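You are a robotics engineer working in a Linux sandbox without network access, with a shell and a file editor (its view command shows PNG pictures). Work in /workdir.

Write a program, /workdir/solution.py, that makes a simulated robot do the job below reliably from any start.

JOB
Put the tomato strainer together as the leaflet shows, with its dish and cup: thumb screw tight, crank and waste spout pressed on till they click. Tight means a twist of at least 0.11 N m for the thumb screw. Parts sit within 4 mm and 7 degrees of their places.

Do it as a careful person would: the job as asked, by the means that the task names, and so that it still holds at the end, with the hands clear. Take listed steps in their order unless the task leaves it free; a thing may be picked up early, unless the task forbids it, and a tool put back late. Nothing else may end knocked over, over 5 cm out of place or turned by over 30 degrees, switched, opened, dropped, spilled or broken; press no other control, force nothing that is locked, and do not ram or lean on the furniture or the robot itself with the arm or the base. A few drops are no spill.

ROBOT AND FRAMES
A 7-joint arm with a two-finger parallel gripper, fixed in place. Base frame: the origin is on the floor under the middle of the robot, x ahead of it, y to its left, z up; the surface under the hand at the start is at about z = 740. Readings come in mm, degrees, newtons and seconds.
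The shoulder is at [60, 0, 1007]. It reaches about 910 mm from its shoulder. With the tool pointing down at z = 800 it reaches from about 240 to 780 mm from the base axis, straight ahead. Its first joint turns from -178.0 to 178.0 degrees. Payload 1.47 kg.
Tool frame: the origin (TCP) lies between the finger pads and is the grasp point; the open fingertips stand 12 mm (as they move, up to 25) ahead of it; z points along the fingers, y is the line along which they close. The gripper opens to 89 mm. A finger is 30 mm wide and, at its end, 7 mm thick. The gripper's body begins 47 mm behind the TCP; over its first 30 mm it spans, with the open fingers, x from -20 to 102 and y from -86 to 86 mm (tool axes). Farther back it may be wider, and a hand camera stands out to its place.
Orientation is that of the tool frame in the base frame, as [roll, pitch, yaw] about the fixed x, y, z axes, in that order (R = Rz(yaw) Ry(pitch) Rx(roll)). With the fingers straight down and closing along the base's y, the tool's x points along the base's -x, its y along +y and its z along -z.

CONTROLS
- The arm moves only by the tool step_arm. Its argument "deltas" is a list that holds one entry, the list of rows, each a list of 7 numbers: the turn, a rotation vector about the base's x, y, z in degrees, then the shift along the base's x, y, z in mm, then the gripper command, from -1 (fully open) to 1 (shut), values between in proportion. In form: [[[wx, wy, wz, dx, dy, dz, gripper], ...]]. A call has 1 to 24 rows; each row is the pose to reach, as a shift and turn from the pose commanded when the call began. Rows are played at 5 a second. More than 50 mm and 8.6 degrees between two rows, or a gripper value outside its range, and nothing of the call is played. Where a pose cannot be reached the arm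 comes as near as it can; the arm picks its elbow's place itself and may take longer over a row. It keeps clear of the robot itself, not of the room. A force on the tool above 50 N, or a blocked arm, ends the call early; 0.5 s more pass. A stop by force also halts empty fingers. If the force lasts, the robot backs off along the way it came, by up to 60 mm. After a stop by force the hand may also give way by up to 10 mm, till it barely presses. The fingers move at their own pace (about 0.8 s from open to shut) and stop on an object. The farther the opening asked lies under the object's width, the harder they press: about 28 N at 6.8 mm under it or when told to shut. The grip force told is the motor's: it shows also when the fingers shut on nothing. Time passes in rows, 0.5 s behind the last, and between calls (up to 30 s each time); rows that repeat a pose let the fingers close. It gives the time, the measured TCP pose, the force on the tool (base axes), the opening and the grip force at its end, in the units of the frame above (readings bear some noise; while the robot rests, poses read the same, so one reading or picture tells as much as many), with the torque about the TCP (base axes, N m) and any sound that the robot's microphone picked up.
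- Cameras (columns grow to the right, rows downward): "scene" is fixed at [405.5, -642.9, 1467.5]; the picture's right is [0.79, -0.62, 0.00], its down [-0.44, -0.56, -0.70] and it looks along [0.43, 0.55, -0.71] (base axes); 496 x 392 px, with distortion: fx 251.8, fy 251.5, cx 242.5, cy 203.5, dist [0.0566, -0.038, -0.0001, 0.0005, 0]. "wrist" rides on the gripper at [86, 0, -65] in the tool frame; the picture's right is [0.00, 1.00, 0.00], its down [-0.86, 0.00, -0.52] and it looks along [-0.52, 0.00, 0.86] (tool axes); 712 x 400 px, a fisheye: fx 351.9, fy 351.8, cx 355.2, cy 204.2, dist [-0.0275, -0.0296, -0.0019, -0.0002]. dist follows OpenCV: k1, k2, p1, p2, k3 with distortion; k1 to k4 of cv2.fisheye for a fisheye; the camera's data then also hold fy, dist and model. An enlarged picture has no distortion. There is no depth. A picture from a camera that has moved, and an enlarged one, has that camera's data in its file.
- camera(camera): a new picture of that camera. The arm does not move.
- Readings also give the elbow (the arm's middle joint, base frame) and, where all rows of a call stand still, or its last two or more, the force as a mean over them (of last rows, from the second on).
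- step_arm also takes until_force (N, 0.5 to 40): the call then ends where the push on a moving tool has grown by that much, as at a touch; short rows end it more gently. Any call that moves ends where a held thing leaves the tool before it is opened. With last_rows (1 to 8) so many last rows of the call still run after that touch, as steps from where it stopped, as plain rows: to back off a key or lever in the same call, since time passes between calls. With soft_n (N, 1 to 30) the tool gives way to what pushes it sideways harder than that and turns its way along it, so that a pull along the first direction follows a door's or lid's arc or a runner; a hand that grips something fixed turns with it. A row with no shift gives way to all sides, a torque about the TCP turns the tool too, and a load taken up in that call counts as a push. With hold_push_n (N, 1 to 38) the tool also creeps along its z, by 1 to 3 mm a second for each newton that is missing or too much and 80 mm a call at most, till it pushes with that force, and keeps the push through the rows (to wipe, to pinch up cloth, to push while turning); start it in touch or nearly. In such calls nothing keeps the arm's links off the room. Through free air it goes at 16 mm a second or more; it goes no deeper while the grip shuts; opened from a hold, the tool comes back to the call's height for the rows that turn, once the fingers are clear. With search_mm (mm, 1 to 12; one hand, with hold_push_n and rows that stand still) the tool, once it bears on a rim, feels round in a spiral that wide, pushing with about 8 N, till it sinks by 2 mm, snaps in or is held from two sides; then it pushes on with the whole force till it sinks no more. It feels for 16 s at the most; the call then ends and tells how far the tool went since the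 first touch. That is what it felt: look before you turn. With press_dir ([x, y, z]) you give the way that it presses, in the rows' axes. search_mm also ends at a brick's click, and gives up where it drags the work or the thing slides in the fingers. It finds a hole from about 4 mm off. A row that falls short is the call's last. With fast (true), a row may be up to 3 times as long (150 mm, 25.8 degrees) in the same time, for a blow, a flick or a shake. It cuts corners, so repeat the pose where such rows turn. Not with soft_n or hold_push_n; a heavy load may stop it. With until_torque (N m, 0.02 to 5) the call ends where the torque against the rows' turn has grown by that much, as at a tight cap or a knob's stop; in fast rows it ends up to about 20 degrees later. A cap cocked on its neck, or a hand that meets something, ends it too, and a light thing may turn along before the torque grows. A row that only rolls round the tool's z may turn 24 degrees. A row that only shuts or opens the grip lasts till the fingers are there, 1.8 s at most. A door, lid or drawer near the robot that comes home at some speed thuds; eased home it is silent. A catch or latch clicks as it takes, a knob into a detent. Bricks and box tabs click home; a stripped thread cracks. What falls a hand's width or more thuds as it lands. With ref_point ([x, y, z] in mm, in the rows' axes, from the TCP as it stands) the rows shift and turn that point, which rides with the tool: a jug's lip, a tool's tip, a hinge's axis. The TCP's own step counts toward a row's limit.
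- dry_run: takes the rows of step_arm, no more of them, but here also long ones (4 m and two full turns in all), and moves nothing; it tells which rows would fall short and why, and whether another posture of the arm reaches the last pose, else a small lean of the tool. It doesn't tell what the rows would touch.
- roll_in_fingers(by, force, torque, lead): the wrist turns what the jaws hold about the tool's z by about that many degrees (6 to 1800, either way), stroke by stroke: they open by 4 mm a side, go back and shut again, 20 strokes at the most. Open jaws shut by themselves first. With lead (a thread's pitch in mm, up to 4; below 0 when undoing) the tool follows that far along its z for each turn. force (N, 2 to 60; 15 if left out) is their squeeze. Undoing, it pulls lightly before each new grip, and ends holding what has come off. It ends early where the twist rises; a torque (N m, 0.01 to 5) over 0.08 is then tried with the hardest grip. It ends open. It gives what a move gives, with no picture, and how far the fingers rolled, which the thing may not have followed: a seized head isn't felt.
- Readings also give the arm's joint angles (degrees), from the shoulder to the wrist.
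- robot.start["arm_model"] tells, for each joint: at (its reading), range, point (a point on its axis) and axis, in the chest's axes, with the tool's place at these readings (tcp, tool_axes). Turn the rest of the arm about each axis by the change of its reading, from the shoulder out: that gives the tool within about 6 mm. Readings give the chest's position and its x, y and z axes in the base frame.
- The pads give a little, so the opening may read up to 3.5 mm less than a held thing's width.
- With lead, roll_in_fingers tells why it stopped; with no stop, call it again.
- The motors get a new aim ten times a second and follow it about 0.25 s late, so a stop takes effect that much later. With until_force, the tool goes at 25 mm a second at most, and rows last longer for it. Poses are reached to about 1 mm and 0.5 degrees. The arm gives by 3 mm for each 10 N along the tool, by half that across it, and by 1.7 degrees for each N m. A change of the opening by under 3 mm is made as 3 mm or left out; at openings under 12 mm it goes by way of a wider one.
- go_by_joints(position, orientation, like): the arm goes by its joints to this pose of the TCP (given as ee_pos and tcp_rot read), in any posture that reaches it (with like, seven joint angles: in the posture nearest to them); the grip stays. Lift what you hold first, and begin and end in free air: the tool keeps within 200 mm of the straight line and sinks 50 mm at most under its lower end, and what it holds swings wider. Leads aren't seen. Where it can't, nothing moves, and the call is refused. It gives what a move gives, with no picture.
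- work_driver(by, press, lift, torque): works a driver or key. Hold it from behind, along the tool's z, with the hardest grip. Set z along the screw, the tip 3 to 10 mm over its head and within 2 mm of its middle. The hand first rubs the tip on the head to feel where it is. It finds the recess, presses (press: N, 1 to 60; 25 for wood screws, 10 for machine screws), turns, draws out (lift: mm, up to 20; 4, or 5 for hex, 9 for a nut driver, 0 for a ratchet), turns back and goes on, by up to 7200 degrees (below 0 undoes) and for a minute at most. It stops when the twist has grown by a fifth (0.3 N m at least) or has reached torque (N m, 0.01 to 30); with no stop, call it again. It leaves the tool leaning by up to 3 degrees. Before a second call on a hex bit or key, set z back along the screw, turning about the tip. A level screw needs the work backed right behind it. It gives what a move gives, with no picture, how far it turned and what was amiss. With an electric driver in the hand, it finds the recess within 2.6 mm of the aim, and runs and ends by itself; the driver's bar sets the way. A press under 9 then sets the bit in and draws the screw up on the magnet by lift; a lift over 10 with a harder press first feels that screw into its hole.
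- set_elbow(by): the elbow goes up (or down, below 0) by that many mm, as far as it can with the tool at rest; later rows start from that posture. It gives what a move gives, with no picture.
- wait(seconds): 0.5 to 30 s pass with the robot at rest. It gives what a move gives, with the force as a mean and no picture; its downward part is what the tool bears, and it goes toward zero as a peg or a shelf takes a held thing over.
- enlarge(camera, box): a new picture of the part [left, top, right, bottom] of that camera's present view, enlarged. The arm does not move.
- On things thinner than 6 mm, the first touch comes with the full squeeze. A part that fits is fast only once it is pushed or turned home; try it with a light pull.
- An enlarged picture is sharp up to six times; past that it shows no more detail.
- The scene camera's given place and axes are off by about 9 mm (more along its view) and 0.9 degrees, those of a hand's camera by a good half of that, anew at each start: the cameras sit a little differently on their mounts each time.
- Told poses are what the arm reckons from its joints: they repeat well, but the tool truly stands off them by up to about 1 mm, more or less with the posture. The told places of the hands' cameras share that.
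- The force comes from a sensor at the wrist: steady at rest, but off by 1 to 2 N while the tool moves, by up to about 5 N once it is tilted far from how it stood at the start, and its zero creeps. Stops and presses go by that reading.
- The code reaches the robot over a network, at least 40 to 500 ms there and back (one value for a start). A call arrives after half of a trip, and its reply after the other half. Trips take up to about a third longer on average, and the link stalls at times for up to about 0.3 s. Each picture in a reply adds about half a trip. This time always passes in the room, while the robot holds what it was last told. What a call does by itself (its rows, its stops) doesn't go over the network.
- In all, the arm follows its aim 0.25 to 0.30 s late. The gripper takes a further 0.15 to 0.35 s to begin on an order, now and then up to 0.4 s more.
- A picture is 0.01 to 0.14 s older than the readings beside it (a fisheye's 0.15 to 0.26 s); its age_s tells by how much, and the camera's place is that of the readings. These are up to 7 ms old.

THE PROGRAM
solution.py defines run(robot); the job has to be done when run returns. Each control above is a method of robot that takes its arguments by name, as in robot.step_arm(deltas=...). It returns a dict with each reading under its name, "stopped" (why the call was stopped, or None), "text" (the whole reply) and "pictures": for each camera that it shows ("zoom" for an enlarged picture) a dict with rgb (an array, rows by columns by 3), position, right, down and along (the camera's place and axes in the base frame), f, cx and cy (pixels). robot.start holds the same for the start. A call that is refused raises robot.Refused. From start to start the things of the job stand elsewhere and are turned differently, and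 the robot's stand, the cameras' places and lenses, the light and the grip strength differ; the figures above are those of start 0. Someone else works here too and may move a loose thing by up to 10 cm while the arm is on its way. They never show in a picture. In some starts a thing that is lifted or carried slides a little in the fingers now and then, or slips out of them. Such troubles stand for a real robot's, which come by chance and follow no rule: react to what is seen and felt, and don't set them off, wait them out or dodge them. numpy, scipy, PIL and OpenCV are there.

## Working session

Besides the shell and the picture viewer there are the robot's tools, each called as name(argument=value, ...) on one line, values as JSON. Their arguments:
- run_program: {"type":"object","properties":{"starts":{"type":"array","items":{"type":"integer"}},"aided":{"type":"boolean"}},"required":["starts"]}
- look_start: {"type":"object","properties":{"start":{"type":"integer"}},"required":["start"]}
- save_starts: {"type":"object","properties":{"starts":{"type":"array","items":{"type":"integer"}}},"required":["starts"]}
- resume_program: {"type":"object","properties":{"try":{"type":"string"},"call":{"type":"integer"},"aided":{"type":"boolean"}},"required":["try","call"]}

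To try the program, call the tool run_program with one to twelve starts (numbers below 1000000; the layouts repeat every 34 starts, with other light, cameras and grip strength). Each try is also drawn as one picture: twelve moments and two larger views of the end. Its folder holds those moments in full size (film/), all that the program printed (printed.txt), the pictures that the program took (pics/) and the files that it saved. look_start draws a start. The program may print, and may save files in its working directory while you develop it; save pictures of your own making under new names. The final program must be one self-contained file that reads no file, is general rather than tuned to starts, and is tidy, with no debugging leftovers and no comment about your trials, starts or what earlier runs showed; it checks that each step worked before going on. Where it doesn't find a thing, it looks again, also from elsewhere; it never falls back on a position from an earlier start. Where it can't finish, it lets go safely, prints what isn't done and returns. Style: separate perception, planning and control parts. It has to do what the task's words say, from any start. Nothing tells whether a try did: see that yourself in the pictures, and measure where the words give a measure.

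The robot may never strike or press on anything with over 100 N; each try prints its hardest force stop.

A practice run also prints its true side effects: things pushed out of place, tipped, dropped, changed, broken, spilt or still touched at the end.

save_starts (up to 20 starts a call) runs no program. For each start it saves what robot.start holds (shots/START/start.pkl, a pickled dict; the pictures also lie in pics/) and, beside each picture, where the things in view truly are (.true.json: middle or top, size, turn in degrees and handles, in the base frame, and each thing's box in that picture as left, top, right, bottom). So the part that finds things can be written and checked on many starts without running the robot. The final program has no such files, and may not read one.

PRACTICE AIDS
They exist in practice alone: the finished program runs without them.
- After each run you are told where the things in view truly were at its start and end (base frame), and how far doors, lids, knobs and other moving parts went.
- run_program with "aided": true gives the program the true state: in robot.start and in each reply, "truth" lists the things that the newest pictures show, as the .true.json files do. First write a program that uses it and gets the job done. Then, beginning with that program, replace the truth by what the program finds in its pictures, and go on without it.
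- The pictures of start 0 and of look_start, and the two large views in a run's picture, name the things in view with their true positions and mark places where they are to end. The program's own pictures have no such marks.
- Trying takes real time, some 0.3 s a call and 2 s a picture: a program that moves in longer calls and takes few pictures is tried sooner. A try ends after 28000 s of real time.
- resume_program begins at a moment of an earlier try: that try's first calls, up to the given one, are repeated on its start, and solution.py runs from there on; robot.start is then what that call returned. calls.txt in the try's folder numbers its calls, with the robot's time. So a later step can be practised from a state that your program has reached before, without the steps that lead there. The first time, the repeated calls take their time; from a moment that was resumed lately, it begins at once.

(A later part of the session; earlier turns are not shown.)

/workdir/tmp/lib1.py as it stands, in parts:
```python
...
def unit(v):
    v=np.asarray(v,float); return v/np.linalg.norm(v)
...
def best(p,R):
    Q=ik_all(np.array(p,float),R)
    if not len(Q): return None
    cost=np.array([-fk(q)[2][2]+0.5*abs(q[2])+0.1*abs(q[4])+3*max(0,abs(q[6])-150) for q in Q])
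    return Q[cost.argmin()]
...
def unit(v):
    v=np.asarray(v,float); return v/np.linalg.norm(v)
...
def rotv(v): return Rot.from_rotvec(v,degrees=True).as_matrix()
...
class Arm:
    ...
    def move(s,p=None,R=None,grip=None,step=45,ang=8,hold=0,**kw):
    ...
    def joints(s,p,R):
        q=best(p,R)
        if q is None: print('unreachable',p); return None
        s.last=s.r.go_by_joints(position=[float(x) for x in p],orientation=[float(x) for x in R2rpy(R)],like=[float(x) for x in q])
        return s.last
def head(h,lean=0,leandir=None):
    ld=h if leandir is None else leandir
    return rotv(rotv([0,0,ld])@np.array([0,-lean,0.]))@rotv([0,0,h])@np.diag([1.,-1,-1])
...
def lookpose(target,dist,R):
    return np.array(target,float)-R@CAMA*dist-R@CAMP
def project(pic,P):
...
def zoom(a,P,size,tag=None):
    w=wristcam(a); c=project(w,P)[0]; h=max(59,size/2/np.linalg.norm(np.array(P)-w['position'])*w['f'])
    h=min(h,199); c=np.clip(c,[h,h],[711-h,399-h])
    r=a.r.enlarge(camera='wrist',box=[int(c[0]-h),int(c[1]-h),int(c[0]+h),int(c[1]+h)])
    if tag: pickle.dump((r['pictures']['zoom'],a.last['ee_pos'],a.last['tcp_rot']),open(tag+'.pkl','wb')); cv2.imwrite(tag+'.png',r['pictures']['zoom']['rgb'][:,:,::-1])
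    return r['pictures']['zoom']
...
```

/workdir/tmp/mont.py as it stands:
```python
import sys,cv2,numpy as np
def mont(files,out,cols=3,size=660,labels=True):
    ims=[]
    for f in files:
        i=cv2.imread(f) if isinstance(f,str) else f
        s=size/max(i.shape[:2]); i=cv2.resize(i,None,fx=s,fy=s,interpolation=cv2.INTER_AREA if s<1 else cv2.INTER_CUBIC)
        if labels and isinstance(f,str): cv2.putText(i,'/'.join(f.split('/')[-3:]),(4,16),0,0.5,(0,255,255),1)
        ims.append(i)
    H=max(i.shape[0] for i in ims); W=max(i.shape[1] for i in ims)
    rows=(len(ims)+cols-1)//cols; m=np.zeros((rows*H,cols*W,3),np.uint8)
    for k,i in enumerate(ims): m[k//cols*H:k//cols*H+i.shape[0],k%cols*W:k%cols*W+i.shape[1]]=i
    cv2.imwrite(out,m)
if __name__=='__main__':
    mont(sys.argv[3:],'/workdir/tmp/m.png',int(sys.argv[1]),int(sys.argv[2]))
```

View /workdir/tmp/m.png

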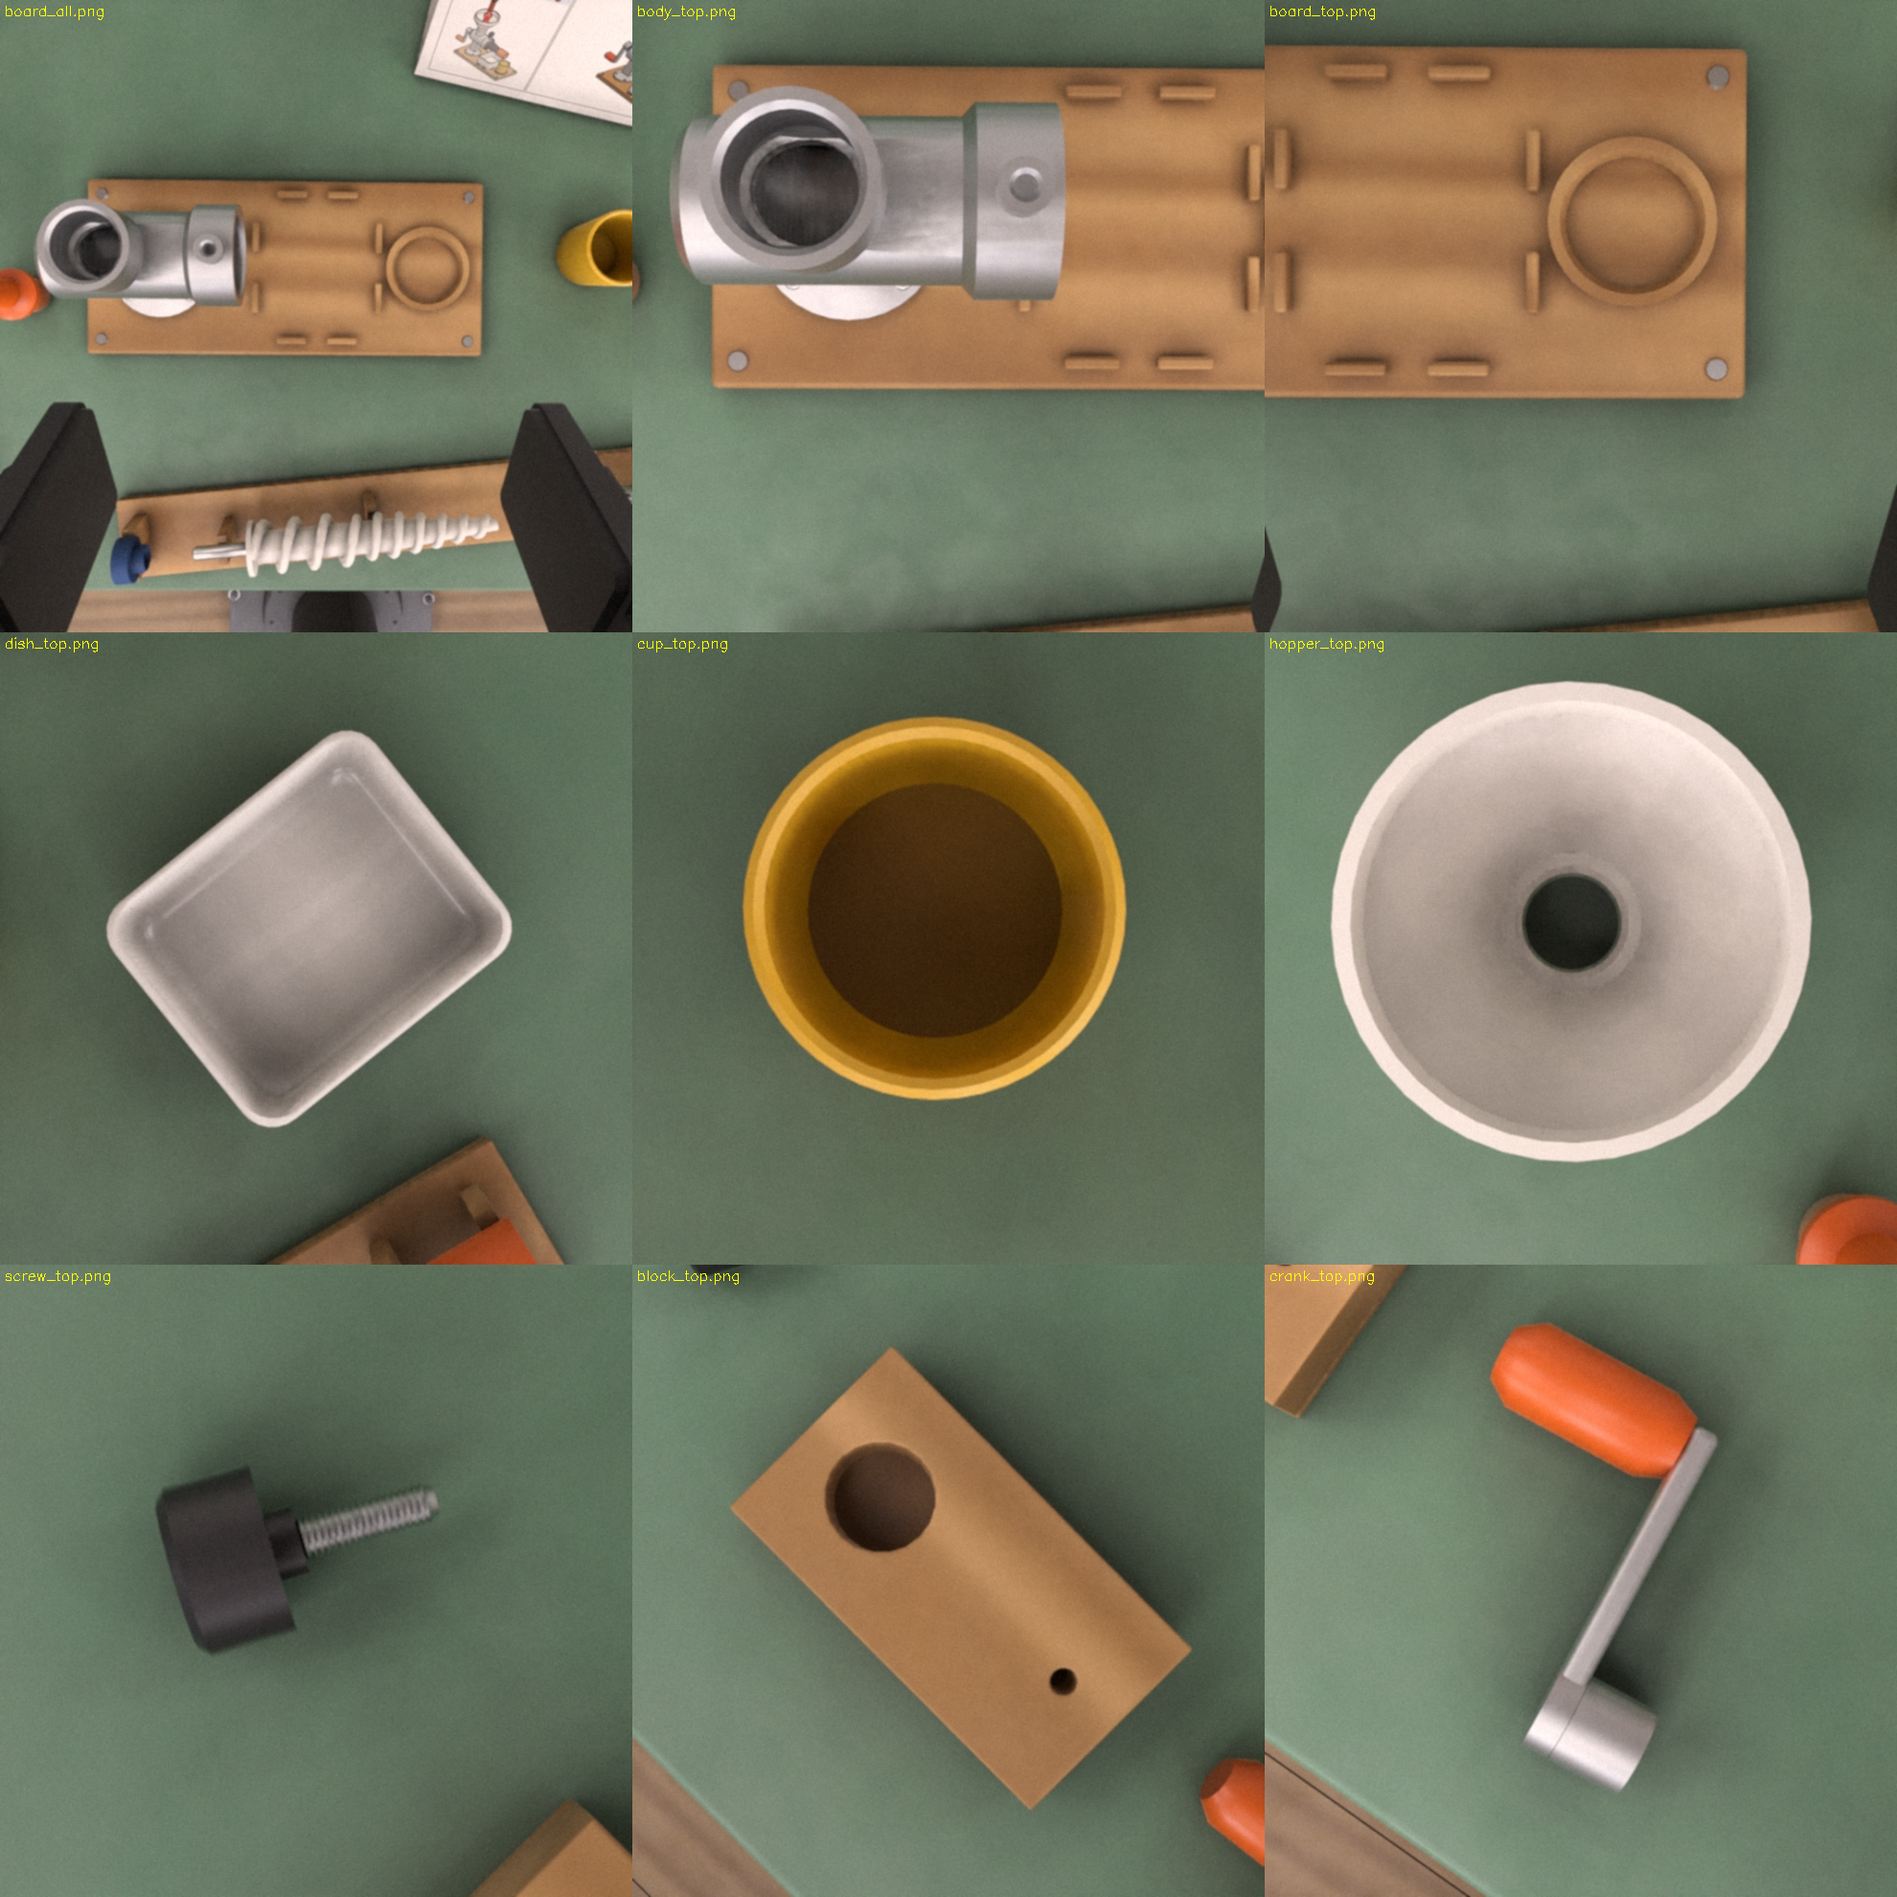

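```bash
cd /workdir; cat >> tmp/lib1.py <<'E'
def viewR(v,roll):
    v=unit(v); right=unit(np.cross(v,[0,0,1])) if abs(v[2])<0.999 else np.array([0,-1.,0])
    right=rotv(v*roll)@right; down=np.cross(v,right)
    Cb=np.stack([right,down,v],1); Ct=np.stack([[0,1,0],np.cross(CAMA,[0,1,0]),CAMA],1)
    return Cb@Ct.T
def dirv(az,el): return np.array([np.cos(np.radians(az))*np.cos(np.radians(el)),np.sin(np.radians(az))*np.cos(np.radians(el)),-np.sin(np.radians(el))])
def look(a,P,dist,R,size,tag,via=None):
    p=lookpose(P,dist,R)
    if best(p,R) is None: print('no',tag,p); return
    if via is not None:
        if a.p[2]<via: a.move([a.p[0],a.p[1],via])
        a.joints([p[0],p[1],max(via,p[2])],R)
    a.move(p,R,hold=2)
    r=a.last
    print(tag,p.round(),r['ee_pos'],r['joint angles'])
    zoom(a,P,size,tag)
def scenezoom(a,P,size,tag):
    w=a.r.start['pictures']['scene']; c=project(w,P)[0]; h=max(41,size/2/np.linalg.norm(np.array(P)-w['position'])*w['f'])
    c=np.clip(c,[h,h],[495-h,391-h])
    r=a.r.enlarge(camera='scene',box=[int(c[0]-h),int(c[1]-h),int(c[0]+h),int(c[1]+h)])
    pickle.dump((r['pictures']['zoom'],a.last['ee_pos'],a.last['tcp_rot']),open(tag+'.pkl','wb')); cv2.imwrite(tag+'.png',r['pictures']['zoom']['rgb'][:,:,::-1])
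E
cat tmp/lib1.py > solution.py; cat >> solution.py <<'E'
def run(robot):
    a=Arm(robot)
    r=a.joints([450,0,1050],head(0))
    B=[657,40,752]
    i=0
    for h,lean,ld in [(0,31,0),(70,25,30),(-70,25,-30),(130,0,0),(-130,0,0),(0,55,0),(90,0,0),(-90,0,0),(20,10,0)]:
        look(a,B,380,head(h,lean,ld),360,'cal%d'%i,via=1000); i+=1
    look(a,[657,85,860],260,viewR(dirv(90,12),180),110,'mouth',via=1000)
    look(a,[657,85,860],260,viewR(dirv(90,35),180),110,'mouth2')
    look(a,[657,200,860],260,viewR(dirv(-90,35),180),110,'rear',via=1050)
    look(a,[657,140,830],330,viewR(dirv(0,25),90),220,'side',via=1000)
    look(a,[657,140,830],330,viewR(dirv(0,25),-90),220,'side2',via=1000)
    look(a,[647,278,804],330,viewR(dirv(30,20),90),170,'plunger_side',via=1000)
    look(a,[690,402,784],330,viewR(dirv(10,20),90),170,'hopper_side',via=1000)
    look(a,[482,330,751],260,viewR(dirv(70,45),180),110,'crank_bore',via=1000)
    look(a,[684,-179,766],300,viewR(dirv(0,25),-90),100,'cup_side',via=1000)
    look(a,[632,-317,761],300,viewR(dirv(-10,25),-90),150,'dish_side',via=1000)
    look(a,[500,-313,786],260,viewR(dirv(90,25),180),100,'spout_end',via=1000)
    look(a,[500,-313,786],260,viewR(dirv(-84,35),180),100,'spout_in',via=1000)
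    look(a,[483,-140,786],260,viewR(dirv(-84,30),180),100,'screen_in',via=1000)
    look(a,[493,-240,786],260,viewR(dirv(96,35),180),100,'screen_end',via=1000)
E
```

```text
(no output)
```

run_program(starts=[0], aided=true)

```text
start 0: the program ran to its end; ended at 131 s after 74 calls; force stops 0; side effects: none; picture: runs/007_start0/film.png
truly, at the start (base frame, mm): pulp dish middle [632.0, -317.0, 761.0], turned -166.0 degrees; skins cup middle [684.0, -179.0, 766.0], turned 142.0 degrees; strainer auger middle [466.0, 24.0, 787.0], turned -84.0 degrees; strainer screen middle [488.0, -188.0, 786.0], turned -84.0 degrees; shaft bushing middle [451.0, 181.0, 786.0], turned -84.0 degrees; strainer hopper middle [690.0, 402.0, 784.0], turned 4.0 degrees; strainer plunger middle [647.0, 278.0, 804.0], turned 173.0 degrees; thumb screw middle [529.0, 583.0, 752.0], turned -28.0 degrees; strainer crank middle [482.0, 343.0, 751.0], turned -173.0 degrees; waste spout middle [500.0, -313.0, 786.0], turned -111.0 degrees; drying rest middle [476.0, -72.0, 763.0], turned -84.0 degrees
truly, at the end (base frame, mm): pulp dish middle [632.0, -317.0, 761.0], turned -166.0 degrees; skins cup middle [684.0, -179.0, 766.0], turned 142.0 degrees; strainer auger middle [467.0, 24.0, 787.0], turned 6.0 degrees; strainer screen middle [488.0, -188.0, 786.0], turned -84.0 degrees; shaft bushing middle [451.0, 181.0, 786.0], turned 6.0 degrees; strainer hopper middle [690.0, 402.0, 784.0], turned 4.0 degrees; strainer plunger middle [647.0, 278.0, 804.0], turned 173.0 degrees; thumb screw middle [529.0, 583.0, 752.0], turned -28.0 degrees; strainer crank middle [482.0, 343.0, 751.0], turned -173.0 degrees; waste spout middle [501.0, -313.0, 786.0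], turned 3.0 degrees; drying rest middle [476.0, -72.0, 763.0], turned -84.0 degrees; tomato strainer leaflet middle [879.0, -259.0, 873.0], turned -103.0 degrees
cal0 [ 617.   40. 1032.] [617.2, 38.8, 1032.2] [11.1, -4.5, -6.5, 123.4, -5.7, 30.3, 8.7]
cal1 [ 593.   85. 1024.] [592.8, 84.6, 1024.2] [16.7, -4.0, -10.2, 120.3, 13.1, 41.3, -71.8]
cal2 [ 593.   -5. 1024.] [593.2, -5.0, 1024.4] [-6.6, -3.9, 10.2, 119.3, -18.3, 45.0, 84.6]
cal3 [ 586.  125. 1012.] [586.2, 125.4, 1012.7] [14.8, 12.7, -1.5, 93.5, 0.2, 74.1, -117.1]
cal4 [ 586.  -45. 1012.] [586.3, -44.5, 1012.4] [-7.0, 9.9, 2.3, 97.4, -0.3, 72.7, 125.4]
cal5 [507.  40. 992.] [508.0, 40.5, 991.6] [25.6, -19.2, -2.5, 159.6, 56.5, -23.4, -40.9]
cal6 [ 657.  150. 1012.] [656.5, 151.0, 1012.6] [12.6, 29.6, 2.5, 69.3, -1.4, 81.5, -75.0]
cal7 [ 657.  -70. 1012.] [657.6, -70.6, 1012.1] [-7.8, 25.9, 1.4, 75.0, -0.6, 79.2, 83.5]
cal8 [ 714.   78. 1026.] [714.1, 77.7, 1026.8] [4.9, 29.9, 3.3, 69.4, -3.1, 71.0, -11.3]
mouth [657. -63. 932.] [655.8, -63.0, 931.7] [-20.0, 40.4, -3.5, 73.3, 44.8, 89.9, 57.1]
mouth2 [657. -23. 985.] [657.9, -22.8, 985.5] [-5.0, 28.2, -8.3, 78.0, 27.5, 80.7, 71.6]
no rear [657.         308.02174408 984.5359137 ]
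side [449. 180. 927.] [448.1, 179.8, 927.1] [79.3, -0.3, -25.6, 143.7, -79.1, 71.7, -142.4]
side2 [449. 100. 927.] [448.6, 99.8, 926.4] [-8.5, 9.5, -5.6, 169.9, -48.3, -68.8, -75.2]
plunger_side [440. 205. 883.] [439.3, 204.6, 882.5] [52.3, -3.1, -3.3, 158.9, -119.3, 59.7, -122.9]
hopper_side [470. 404. 863.] [470.7, 403.7, 863.2] [46.9, 38.1, 24.1, 106.6, -89.2, 87.6, -138.8]
crank_bore [453. 250. 892.] [453.4, 250.2, 892.5] [19.2, -1.3, 10.5, 135.0, 15.5, 36.6, 128.2]
cup_side [ 503. -219.  850.] [502.8, -219.4, 850.5] [-91.1, 27.9, 43.9, 130.4, 73.1, 52.2, 137.9]
dish_side [ 447. -325.  845.] [446.7, -324.3, 845.8] [-69.8, 24.9, 6.4, 124.8, 79.3, 68.2, 136.3]
no spout_end [ 500.         -441.00608553  889.88615433]
spout_in [ 489. -206.  911.] [489.0, -205.3, 910.1] [-15.9, -0.4, -2.3, 131.3, -32.2, 43.5, -91.9]
screen_in [471. -22. 901.] [471.1, -23.0, 900.8] [11.3, -4.0, -1.2, 135.6, -35.5, 56.3, -63.6]
screen_end [ 504. -347.  911.] [504.3, -347.3, 910.7] [-41.2, 37.0, -4.8, 73.8, 17.6, 88.7, 34.6]
```

```bash
cd /workdir/runs/007_start0; python3 ../../tmp/mont.py 4 490 mouth.png mouth2.png side.png side2.png plunger_side.png hopper_side.png crank_bore.png cup_side.png dish_side.png spout_in.png screen_in.png screen_end.png
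```

```text
(no output)
```

View /workdir/tmp/m.png

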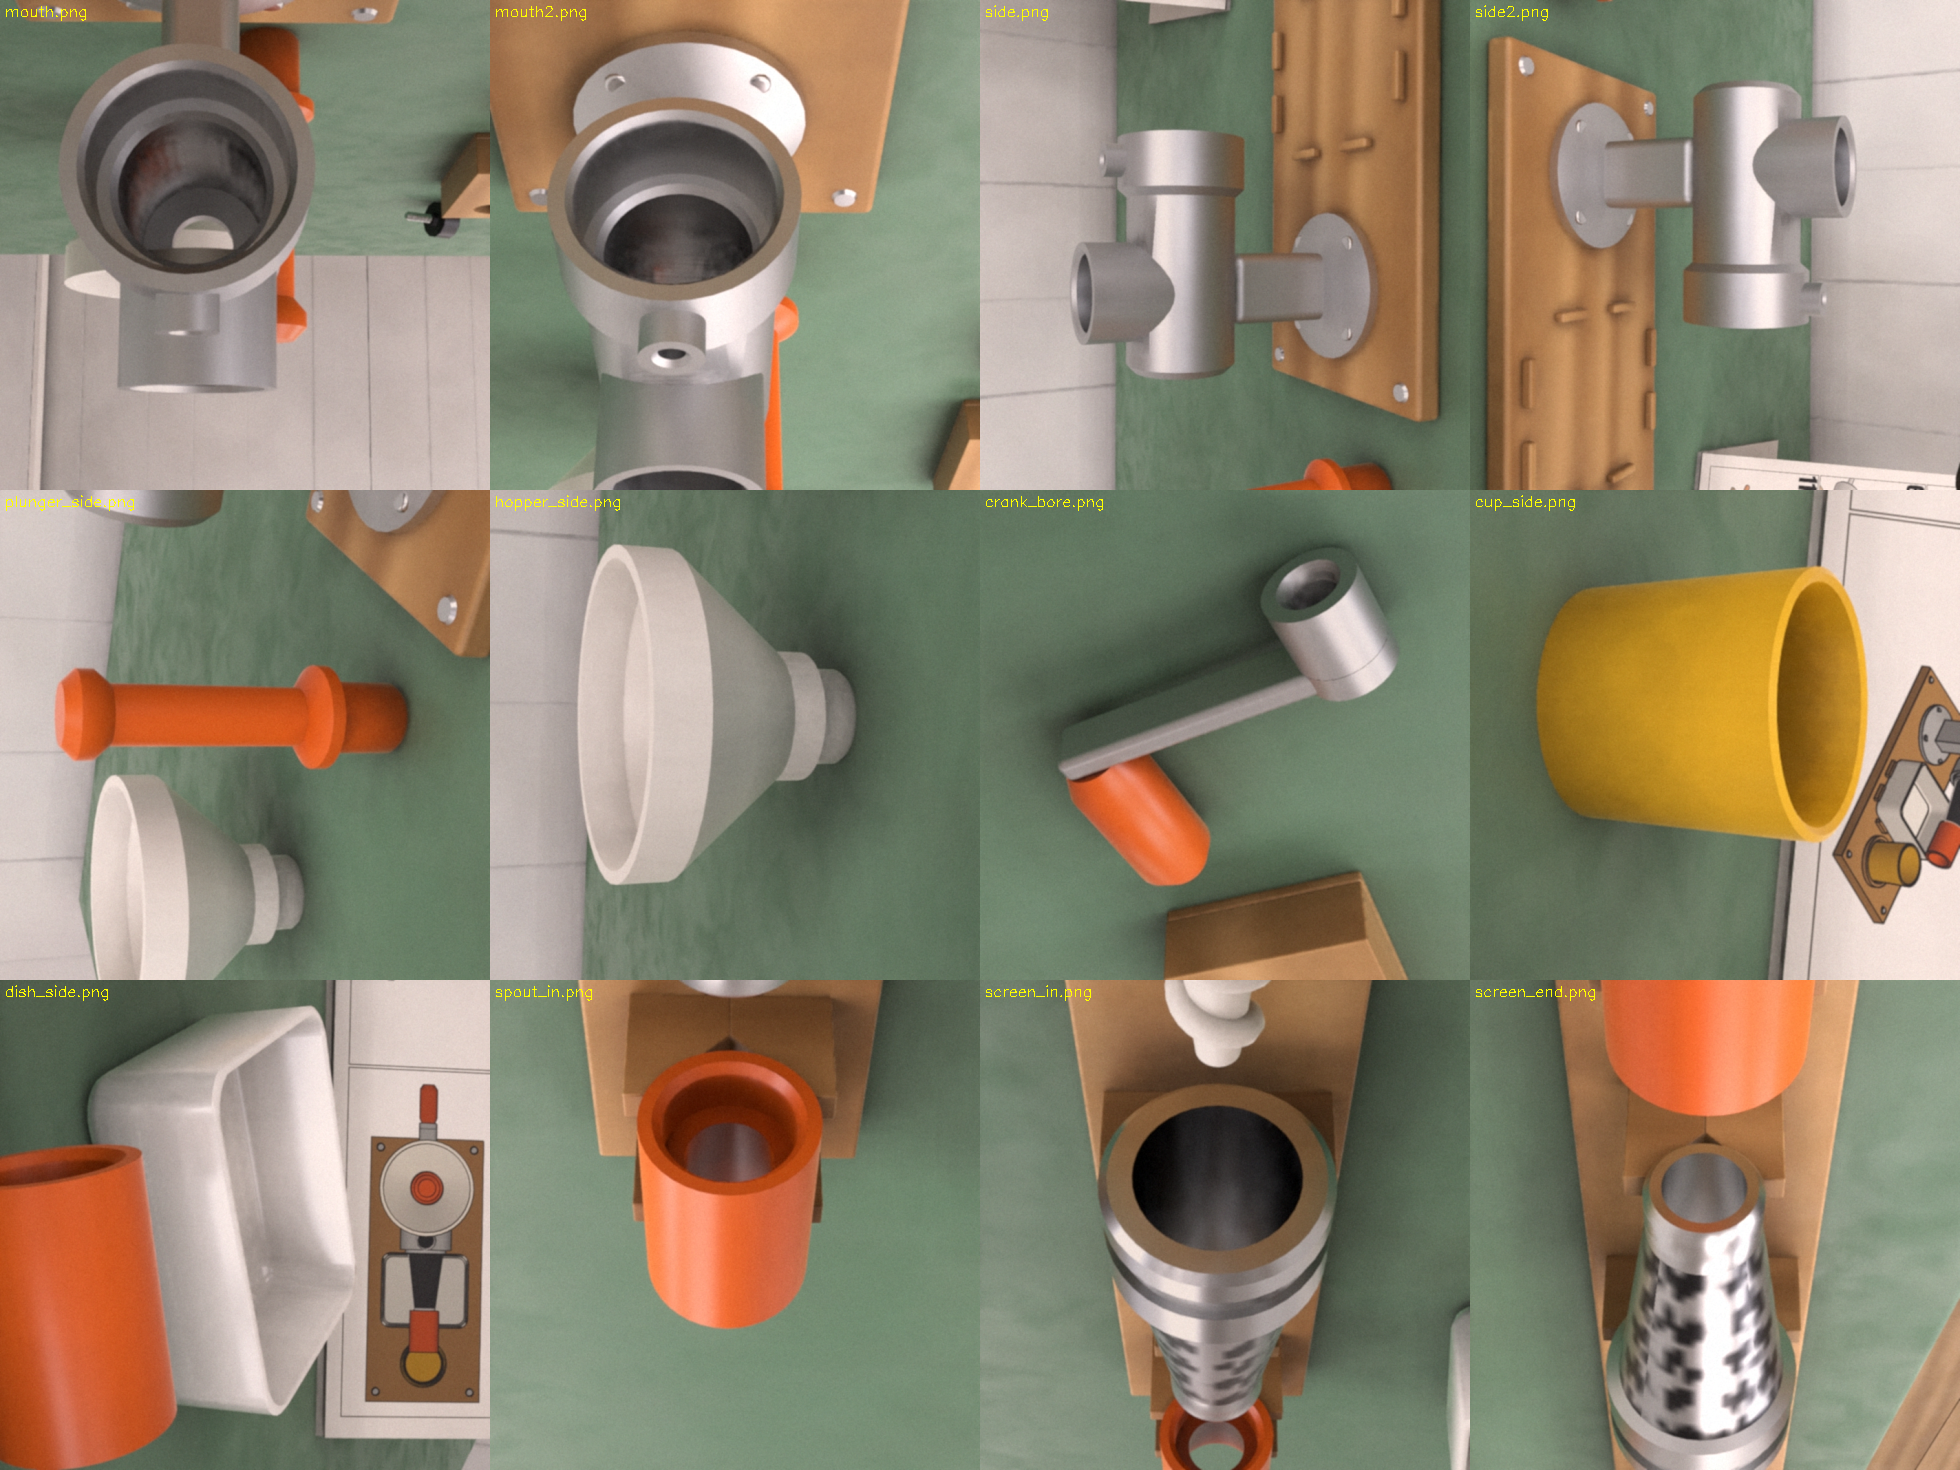

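```bash
cd /workdir; cat > tmp/cal0.py <<'E'
import sys; sys.path.insert(0,'tmp')
from lib1 import *
from scipy.optimize import least_squares
np.set_printoptions(precision=2,suppress=True,linewidth=200)
def load(f):
    pic,p,r=pickle.load(open(f,'rb')); return pic
def back(pic,uv,z):
    d=pic['right']*(uv[0]-pic['cx'])/pic['f']+pic['down']*(uv[1]-pic['cy'])/pic['f']+pic['along']
    return pic['position']+d*(z-pic['position'][2])/d[2]
pic=load('runs/006_start0/board_all.pkl')
s=712/644
S=np.array([back(pic,np.array(u)*s,753) for u in [(103,197),(477,201),(476,347),(103,345)]])
print(S, [back(pic,np.array(u)*s,752) for u in [(90,182),(492,187),(490,362),(90,359)]])
obs=[]
for i in range(9):
    pic=load(f'runs/007_start0/cal{i}.pkl'); hsv=cv2.cvtColor(cv2.GaussianBlur(pic['rgb'],(0,0),0.8),cv2.COLOR_RGB2HSV)
    m=(hsv[...,1]<70).astype(np.uint8); n,lab,st,cen=cv2.connectedComponentsWithStats(m)
    for k,u in enumerate(project(pic,S)):
        d=np.linalg.norm(cen-u,axis=1); j=d.argmin()
        if d[j]<14 and 60<st[j,4]<330: obs.append((i,k,cen[j],pic)); print(i,k,cen[j]-u,st[j,4])
def corr(pic,x):
    A=np.stack([pic['right'],pic['down'],pic['along']],1); q=dict(pic)
    q['position']=pic['position']+A@x[:3]; A=A@rotv(x[3:6]); q['right'],q['down'],q['along']=A.T; return q
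def res(x): 
    S_=x[6:].reshape(4,3)
    return np.concatenate([project(corr(pic,x),S_[k])[0]-u for i,k,u,pic in obs])
r=least_squares(res,np.r_[np.zeros(6),S.ravel()],loss='soft_l1',f_scale=0.5)
print(r.x[:6],r.x[6:].reshape(4,3)); 
for o,e in zip(obs,res(r.x).reshape(-1,2)): print(o[0],o[1],e)
J=r.jac; print(np.sqrt(np.diag(np.linalg.inv(J.T@J)))[:9]*0.5)
E
python3 tmp/cal0.py
```

```text
[[733.02 224.96 753.  ]
 [730.94 -69.13 753.  ]
 [616.04 -68.88 753.  ]
 [616.66 224.8  753.  ]] [array([745.02, 235.64, 752.  ]), array([742.23, -81.21, 752.  ]), array([604.16, -80.29, 752.  ]), array([605.53, 235.46, 752.  ])]
0 0 [0.84 0.6 ] 151
0 1 [0.35 0.35] 115
0 2 [-0.12  0.84] 127
0 3 [-0.09  0.53] 159
1 1 [-13.19   1.15] 112
1 2 [-13.58   1.63] 95
2 3 [  3.17 -11.73] 95
5 1 [ 0.4  -1.37] 123
5 2 [0.99 0.24] 131
7 0 [  0.27 -13.81] 79
7 3 [  0.41 -12.9 ] 88
8 0 [-0.73  5.59] 216
8 1 [-5.4   2.27] 140
8 2 [-5.7  1.2] 106
[  1.98   3.46 -33.91  -0.4    0.47   0.05] [[732.84 234.15 753.88]
 [731.07 -84.66 753.09]
 [605.33 -83.93 753.73]
 [606.9  234.88 753.92]]
0 0 [-0.19 -0.04]
0 1 [-0.04  0.08]
0 2 [-0.2  0.2]
0 3 [0.16 0.07]
1 1 [0.02 0.07]
1 2 [0.04 0.16]
2 3 [-0.65  0.53]
5 1 [ 0.26 -0.12]
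5 2 [-0.02 -0.04]
7 0 [0.2  0.01]
7 3 [ 0.11 -0.64]
8 0 [ 0.2  -0.06]
8 1 [-0.24 -0.13]
8 2 [ 0.15 -0.18]
[ 2.03  1.54 48.6   0.18  0.26  0.46  8.62 22.77  0.96]
```

```bash
cd /workdir; sed -i 's/d\[j\]<14 and 60<st\[j,4\]<330/d[j]<30 and 50<st[j,4]<330/; s/; print(i,k,cen\[j\]-u,st\[j,4\])//' tmp/cal0.py; python3 tmp/cal0.py; cd runs/007_start0;  python3 ../../tmp/mont.py 5 390 cal?.png
```

```text
[[733.02 224.96 753.  ]
 [730.94 -69.13 753.  ]
 [616.04 -68.88 753.  ]
 [616.66 224.8  753.  ]] [array([745.02, 235.64, 752.  ]), array([742.23, -81.21, 752.  ]), array([604.16, -80.29, 752.  ]), array([605.53, 235.46, 752.  ])]
[  1.04   2.58 -24.98  -0.49   0.59   0.02] [[731.15 229.97 753.91]
 [729.63 -81.9  753.24]
 [606.63 -81.25 753.84]
 [607.98 230.55 753.81]]
0 0 [-0.48 -0.17]
0 1 [0.03 0.09]
0 2 [-0.23  0.16]
0 3 [0.22 0.08]
1 1 [0.07 0.03]
1 2 [0.24 0.15]
1 3 [-0.54  0.51]
2 1 [-0.52  0.02]
2 2 [-0.1   0.46]
2 3 [-0.77  0.23]
3 1 [ 0.3  -0.07]
3 2 [0.04 0.9 ]
3 3 [ 0.11 -0.05]
4 1 [ 0.37 -0.18]
4 2 [ 0.71 -0.32]
4 3 [-0.33  0.71]
5 1 [ 0.26 -0.19]
5 2 [ 0.05 -0.06]
6 0 [-0.34  0.02]
6 1 [0.11 0.03]
6 2 [ 0.22 -0.16]
6 3 [-0.16 -0.08]
7 0 [-0.07 -0.04]
7 1 [ 0.25 -0.18]
7 2 [ 0.03 -0.21]
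7 3 [-0.27 -0.95]
8 0 [ 0.26 -0.09]
8 1 [-0.05  0.04]
8 2 [ 0.2 -0.2]
[ 0.95  0.63 26.49  0.08  0.13  0.36  4.83 12.52  0.55]
```

View /workdir/tmp/m.png

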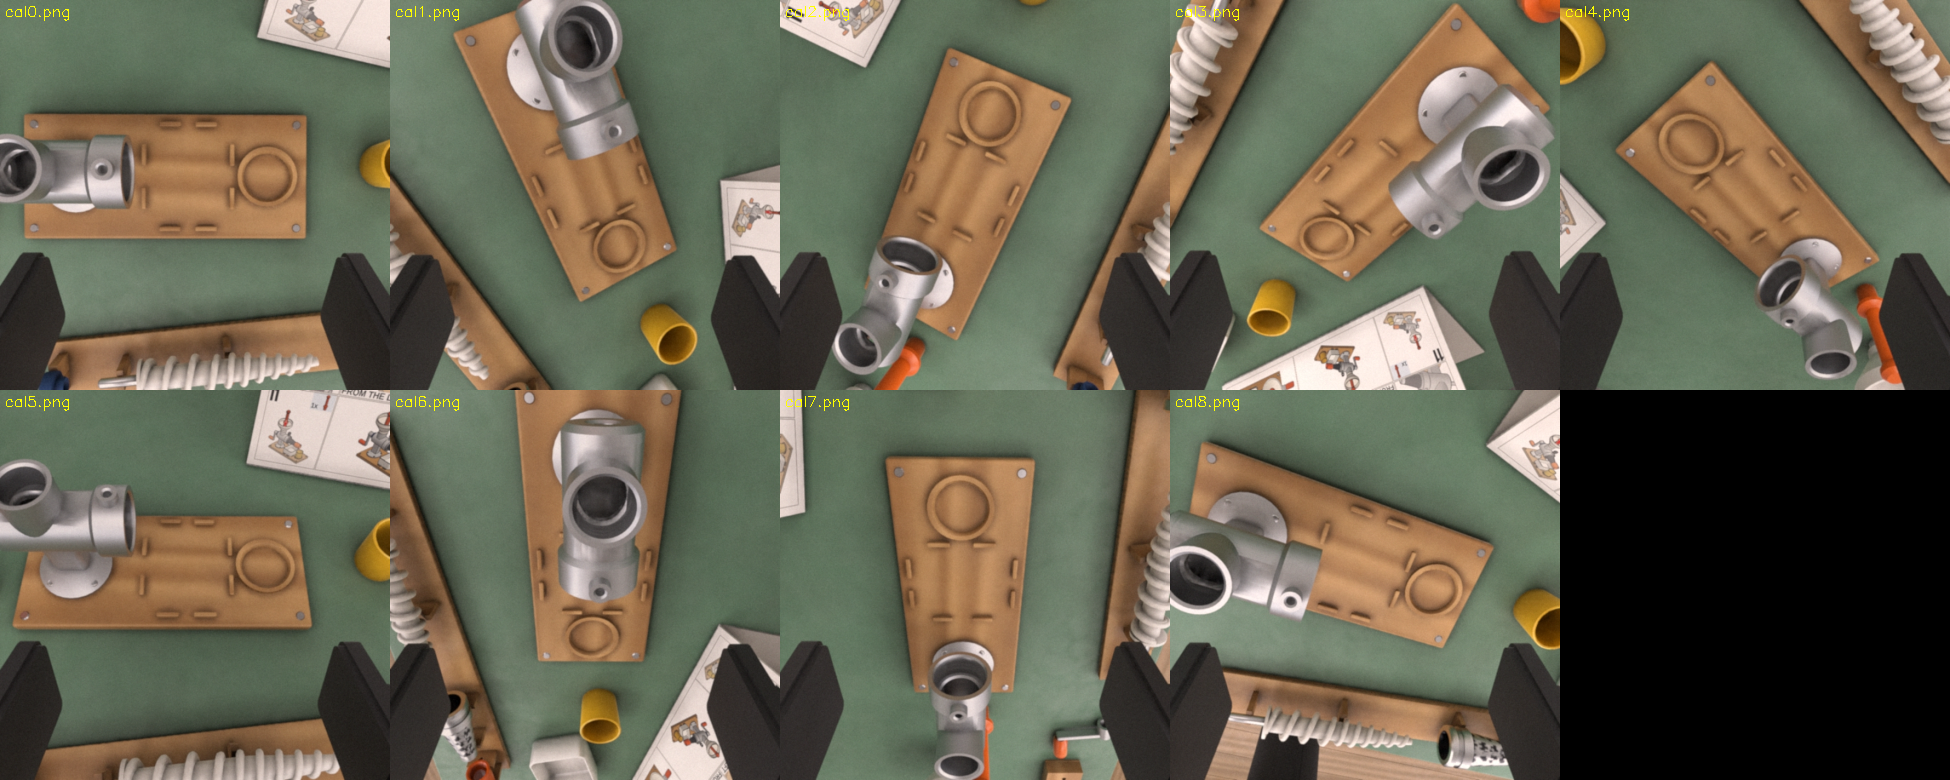

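```bash
cd /workdir; python3 - <<'E'
s=open('tmp/cal0.py').read()
s=s.replace("def res(x)","""x0=np.array([1,2.5,-3,-.49,.59,0]);S2=np.array([[727.7,221.4,753.9],[726.2,-73.3,753.2],[610,-72.7,753.8],[611.3,222,753.8]])+[0,0,0]
for i,f in enumerate(['006_start0/board_all','006_start0/board_top','006_start0/body_top','007_start0/side','007_start0/side2','007_start0/mouth2','007_start0/plunger_side']):
    pic=load(f'runs/{f}.pkl'); hsv=cv2.cvtColor(cv2.GaussianBlur(pic['rgb'],(0,0),0.8),cv2.COLOR_RGB2HSV)
    m=(hsv[...,1]<70).astype(np.uint8); n,lab,st,cen=cv2.connectedComponentsWithStats(m)
    for k,u in enumerate(project(corr(pic,x0),S2)):
        d=np.linalg.norm(cen-u,axis=1); j=d.argmin()
        if d[j]<30 and 50<st[j,4]<1000: obs.append((i+10,k,cen[j],pic))
def res(x)""")
open('tmp/cal0.py','w').write(s)
E
python3 tmp/cal0.py
```

```text
[[733.02 224.96 753.  ]
 [730.94 -69.13 753.  ]
 [616.04 -68.88 753.  ]
 [616.66 224.8  753.  ]] [array([745.02, 235.64, 752.  ]), array([742.23, -81.21, 752.  ]), array([604.16, -80.29, 752.  ]), array([605.53, 235.46, 752.  ])]
[ 0.37  2.9  -1.44 -0.42  0.68 -0.14] [[726.28 219.13 753.96]
 [725.79 -74.64 753.13]
 [609.85 -74.39 753.67]
 [610.13 219.24 753.95]]
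0 0 [-0.71 -0.3 ]
0 1 [-0.01 -0.08]
0 2 [-0.14  0.02]
0 3 [-0.   0.4]
1 1 [ 0.11 -0.02]
1 2 [0.24 0.18]
1 3 [-0.6   0.58]
2 1 [-0.54 -0.01]
2 2 [-0.08  0.29]
2 3 [-0.73  0.77]
3 1 [0.36 0.37]
3 2 [0.03 1.17]
3 3 [-0.14  0.35]
4 1 [ 0.19 -0.28]
4 2 [ 0.64 -0.57]
4 3 [-0.14  0.95]
5 1 [ 0.25 -0.05]
5 2 [ 0.34 -0.03]
6 0 [0.08 0.29]
6 1 [0.47 0.31]
6 2 [0.45 0.07]
6 3 [0.04 0.38]
7 0 [-0.21  0.37]
7 1 [ 0.13 -0.4 ]
7 2 [ 0.01 -0.43]
7 3 [-0.09 -0.51]
8 0 [ 0.58 -0.15]
8 1 [ 0.26 -0.07]
8 2 [ 0.48 -0.14]
10 0 [-1.01 -0.14]
10 1 [-0.41  0.38]
10 2 [-0.61  0.27]
10 3 [-0.39  0.74]
11 1 [-0.38  0.51]
11 2 [-0.69 -0.02]
12 3 [ 0.93 -0.04]
13 0 [0.46 0.02]
13 3 [0.33 0.29]
14 0 [ 0.19 -0.52]
14 3 [ 0.22 -0.66]
15 0 [ 0.99 -2.2 ]
15 3 [-0.33 -3.29]
16 0 [-0.42 -0.17]
16 3 [-0.37  0.17]
[0.39 0.43 0.28 0.06 0.06 0.05 0.22 0.12 0.2 ]
```

```bash
cd /workdir; cat > tmp/rect.py <<'E'
import sys; sys.path.insert(0,'/workdir/tmp')
from lib1 import *
from mont import mont
np.set_printoptions(precision=2,suppress=True,linewidth=200)
X0=np.array([0.37,2.9,-1.44,-0.42,0.68,-0.14])
def corr(pic,x=X0):
    A=np.stack([pic['right'],pic['down'],pic['along']],1); q=dict(pic)
    q['position']=pic['position']+A@x[:3]; A=A@rotv(x[3:6]); q['right'],q['down'],q['along']=A.T; return q
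def load(f): return corr(pickle.load(open('/workdir/runs/'+f+'.pkl','rb'))[0])
def rect(pic,O,u,v,ur,vr,ppm=6,g=10):
    O=np.array(O,float);u=unit(u)
    if v is None: v=unit(np.cross(u,O-pic['position']))
    v=unit(v)
    U,V=np.meshgrid(np.arange(ur[0],ur[1],1/ppm),np.arange(vr[1],vr[0],-1/ppm))
    uv=project(pic,O+U.reshape(-1,1)*u+V.reshape(-1,1)*v).astype(np.float32).reshape(U.shape+(2,))
    im=cv2.remap(np.ascontiguousarray(pic['rgb'][:,:,::-1]),uv[...,0],uv[...,1],cv2.INTER_CUBIC); o=im.copy()
    for a in range(int(np.ceil(ur[0]/g))*g,ur[1],g):
        x=int((a-ur[0])*ppm); cv2.line(o,(x,0),(x,im.shape[0]),(255,255,0),1); cv2.putText(im,str(a),(x+1,12),0,0.4,(0,255,255),1)
    for a in range(int(np.ceil(vr[0]/g))*g,vr[1],g):
        y=int((vr[1]-a)*ppm); cv2.line(o,(0,y),(im.shape[1],y),(255,255,0),1); cv2.putText(im,str(a),(1,y-1),0,0.4,(0,255,255),1)
    return cv2.addWeighted(im,0.7,o,0.3,0)
def stack(ims,out='/workdir/tmp/m.png',W=1950):
    x=y=h=0; pl=[]
    for i in ims:
        if x+i.shape[1]>W: x=0;y+=h+4;h=0
        pl.append((x,y)); x+=i.shape[1]+4; h=max(h,i.shape[0])
    m=np.zeros((y+h,W,3),np.uint8)
    for (x,y),i in zip(pl,ims): m[y:y+i.shape[0],x:x+i.shape[1]]=i
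    cv2.imwrite(out,m)
E
cat > tmp/a.py <<'E'
from rect import *
O=[668,72.3,740]
stack([rect(load('007_start0/side'),O,[0,-1,0],[0,0,1],(-170,20),(0,160),5),
rect(load('007_start0/side2'),O,[0,-1,0],[0,0,1],(-170,20),(0,160),5),
rect(load('007_start0/cal5'),[668,72.3,752],[0,-1,0],[1,0,0],(-170,-20),(-75,75),5),
rect(load('006_start0/board_top'),[668,72.3,757],[0,-1,0],[1,0,0],(-50,170),(-75,75),5)])
E
cd tmp; python3 a.py
```

```text
(no output)
```

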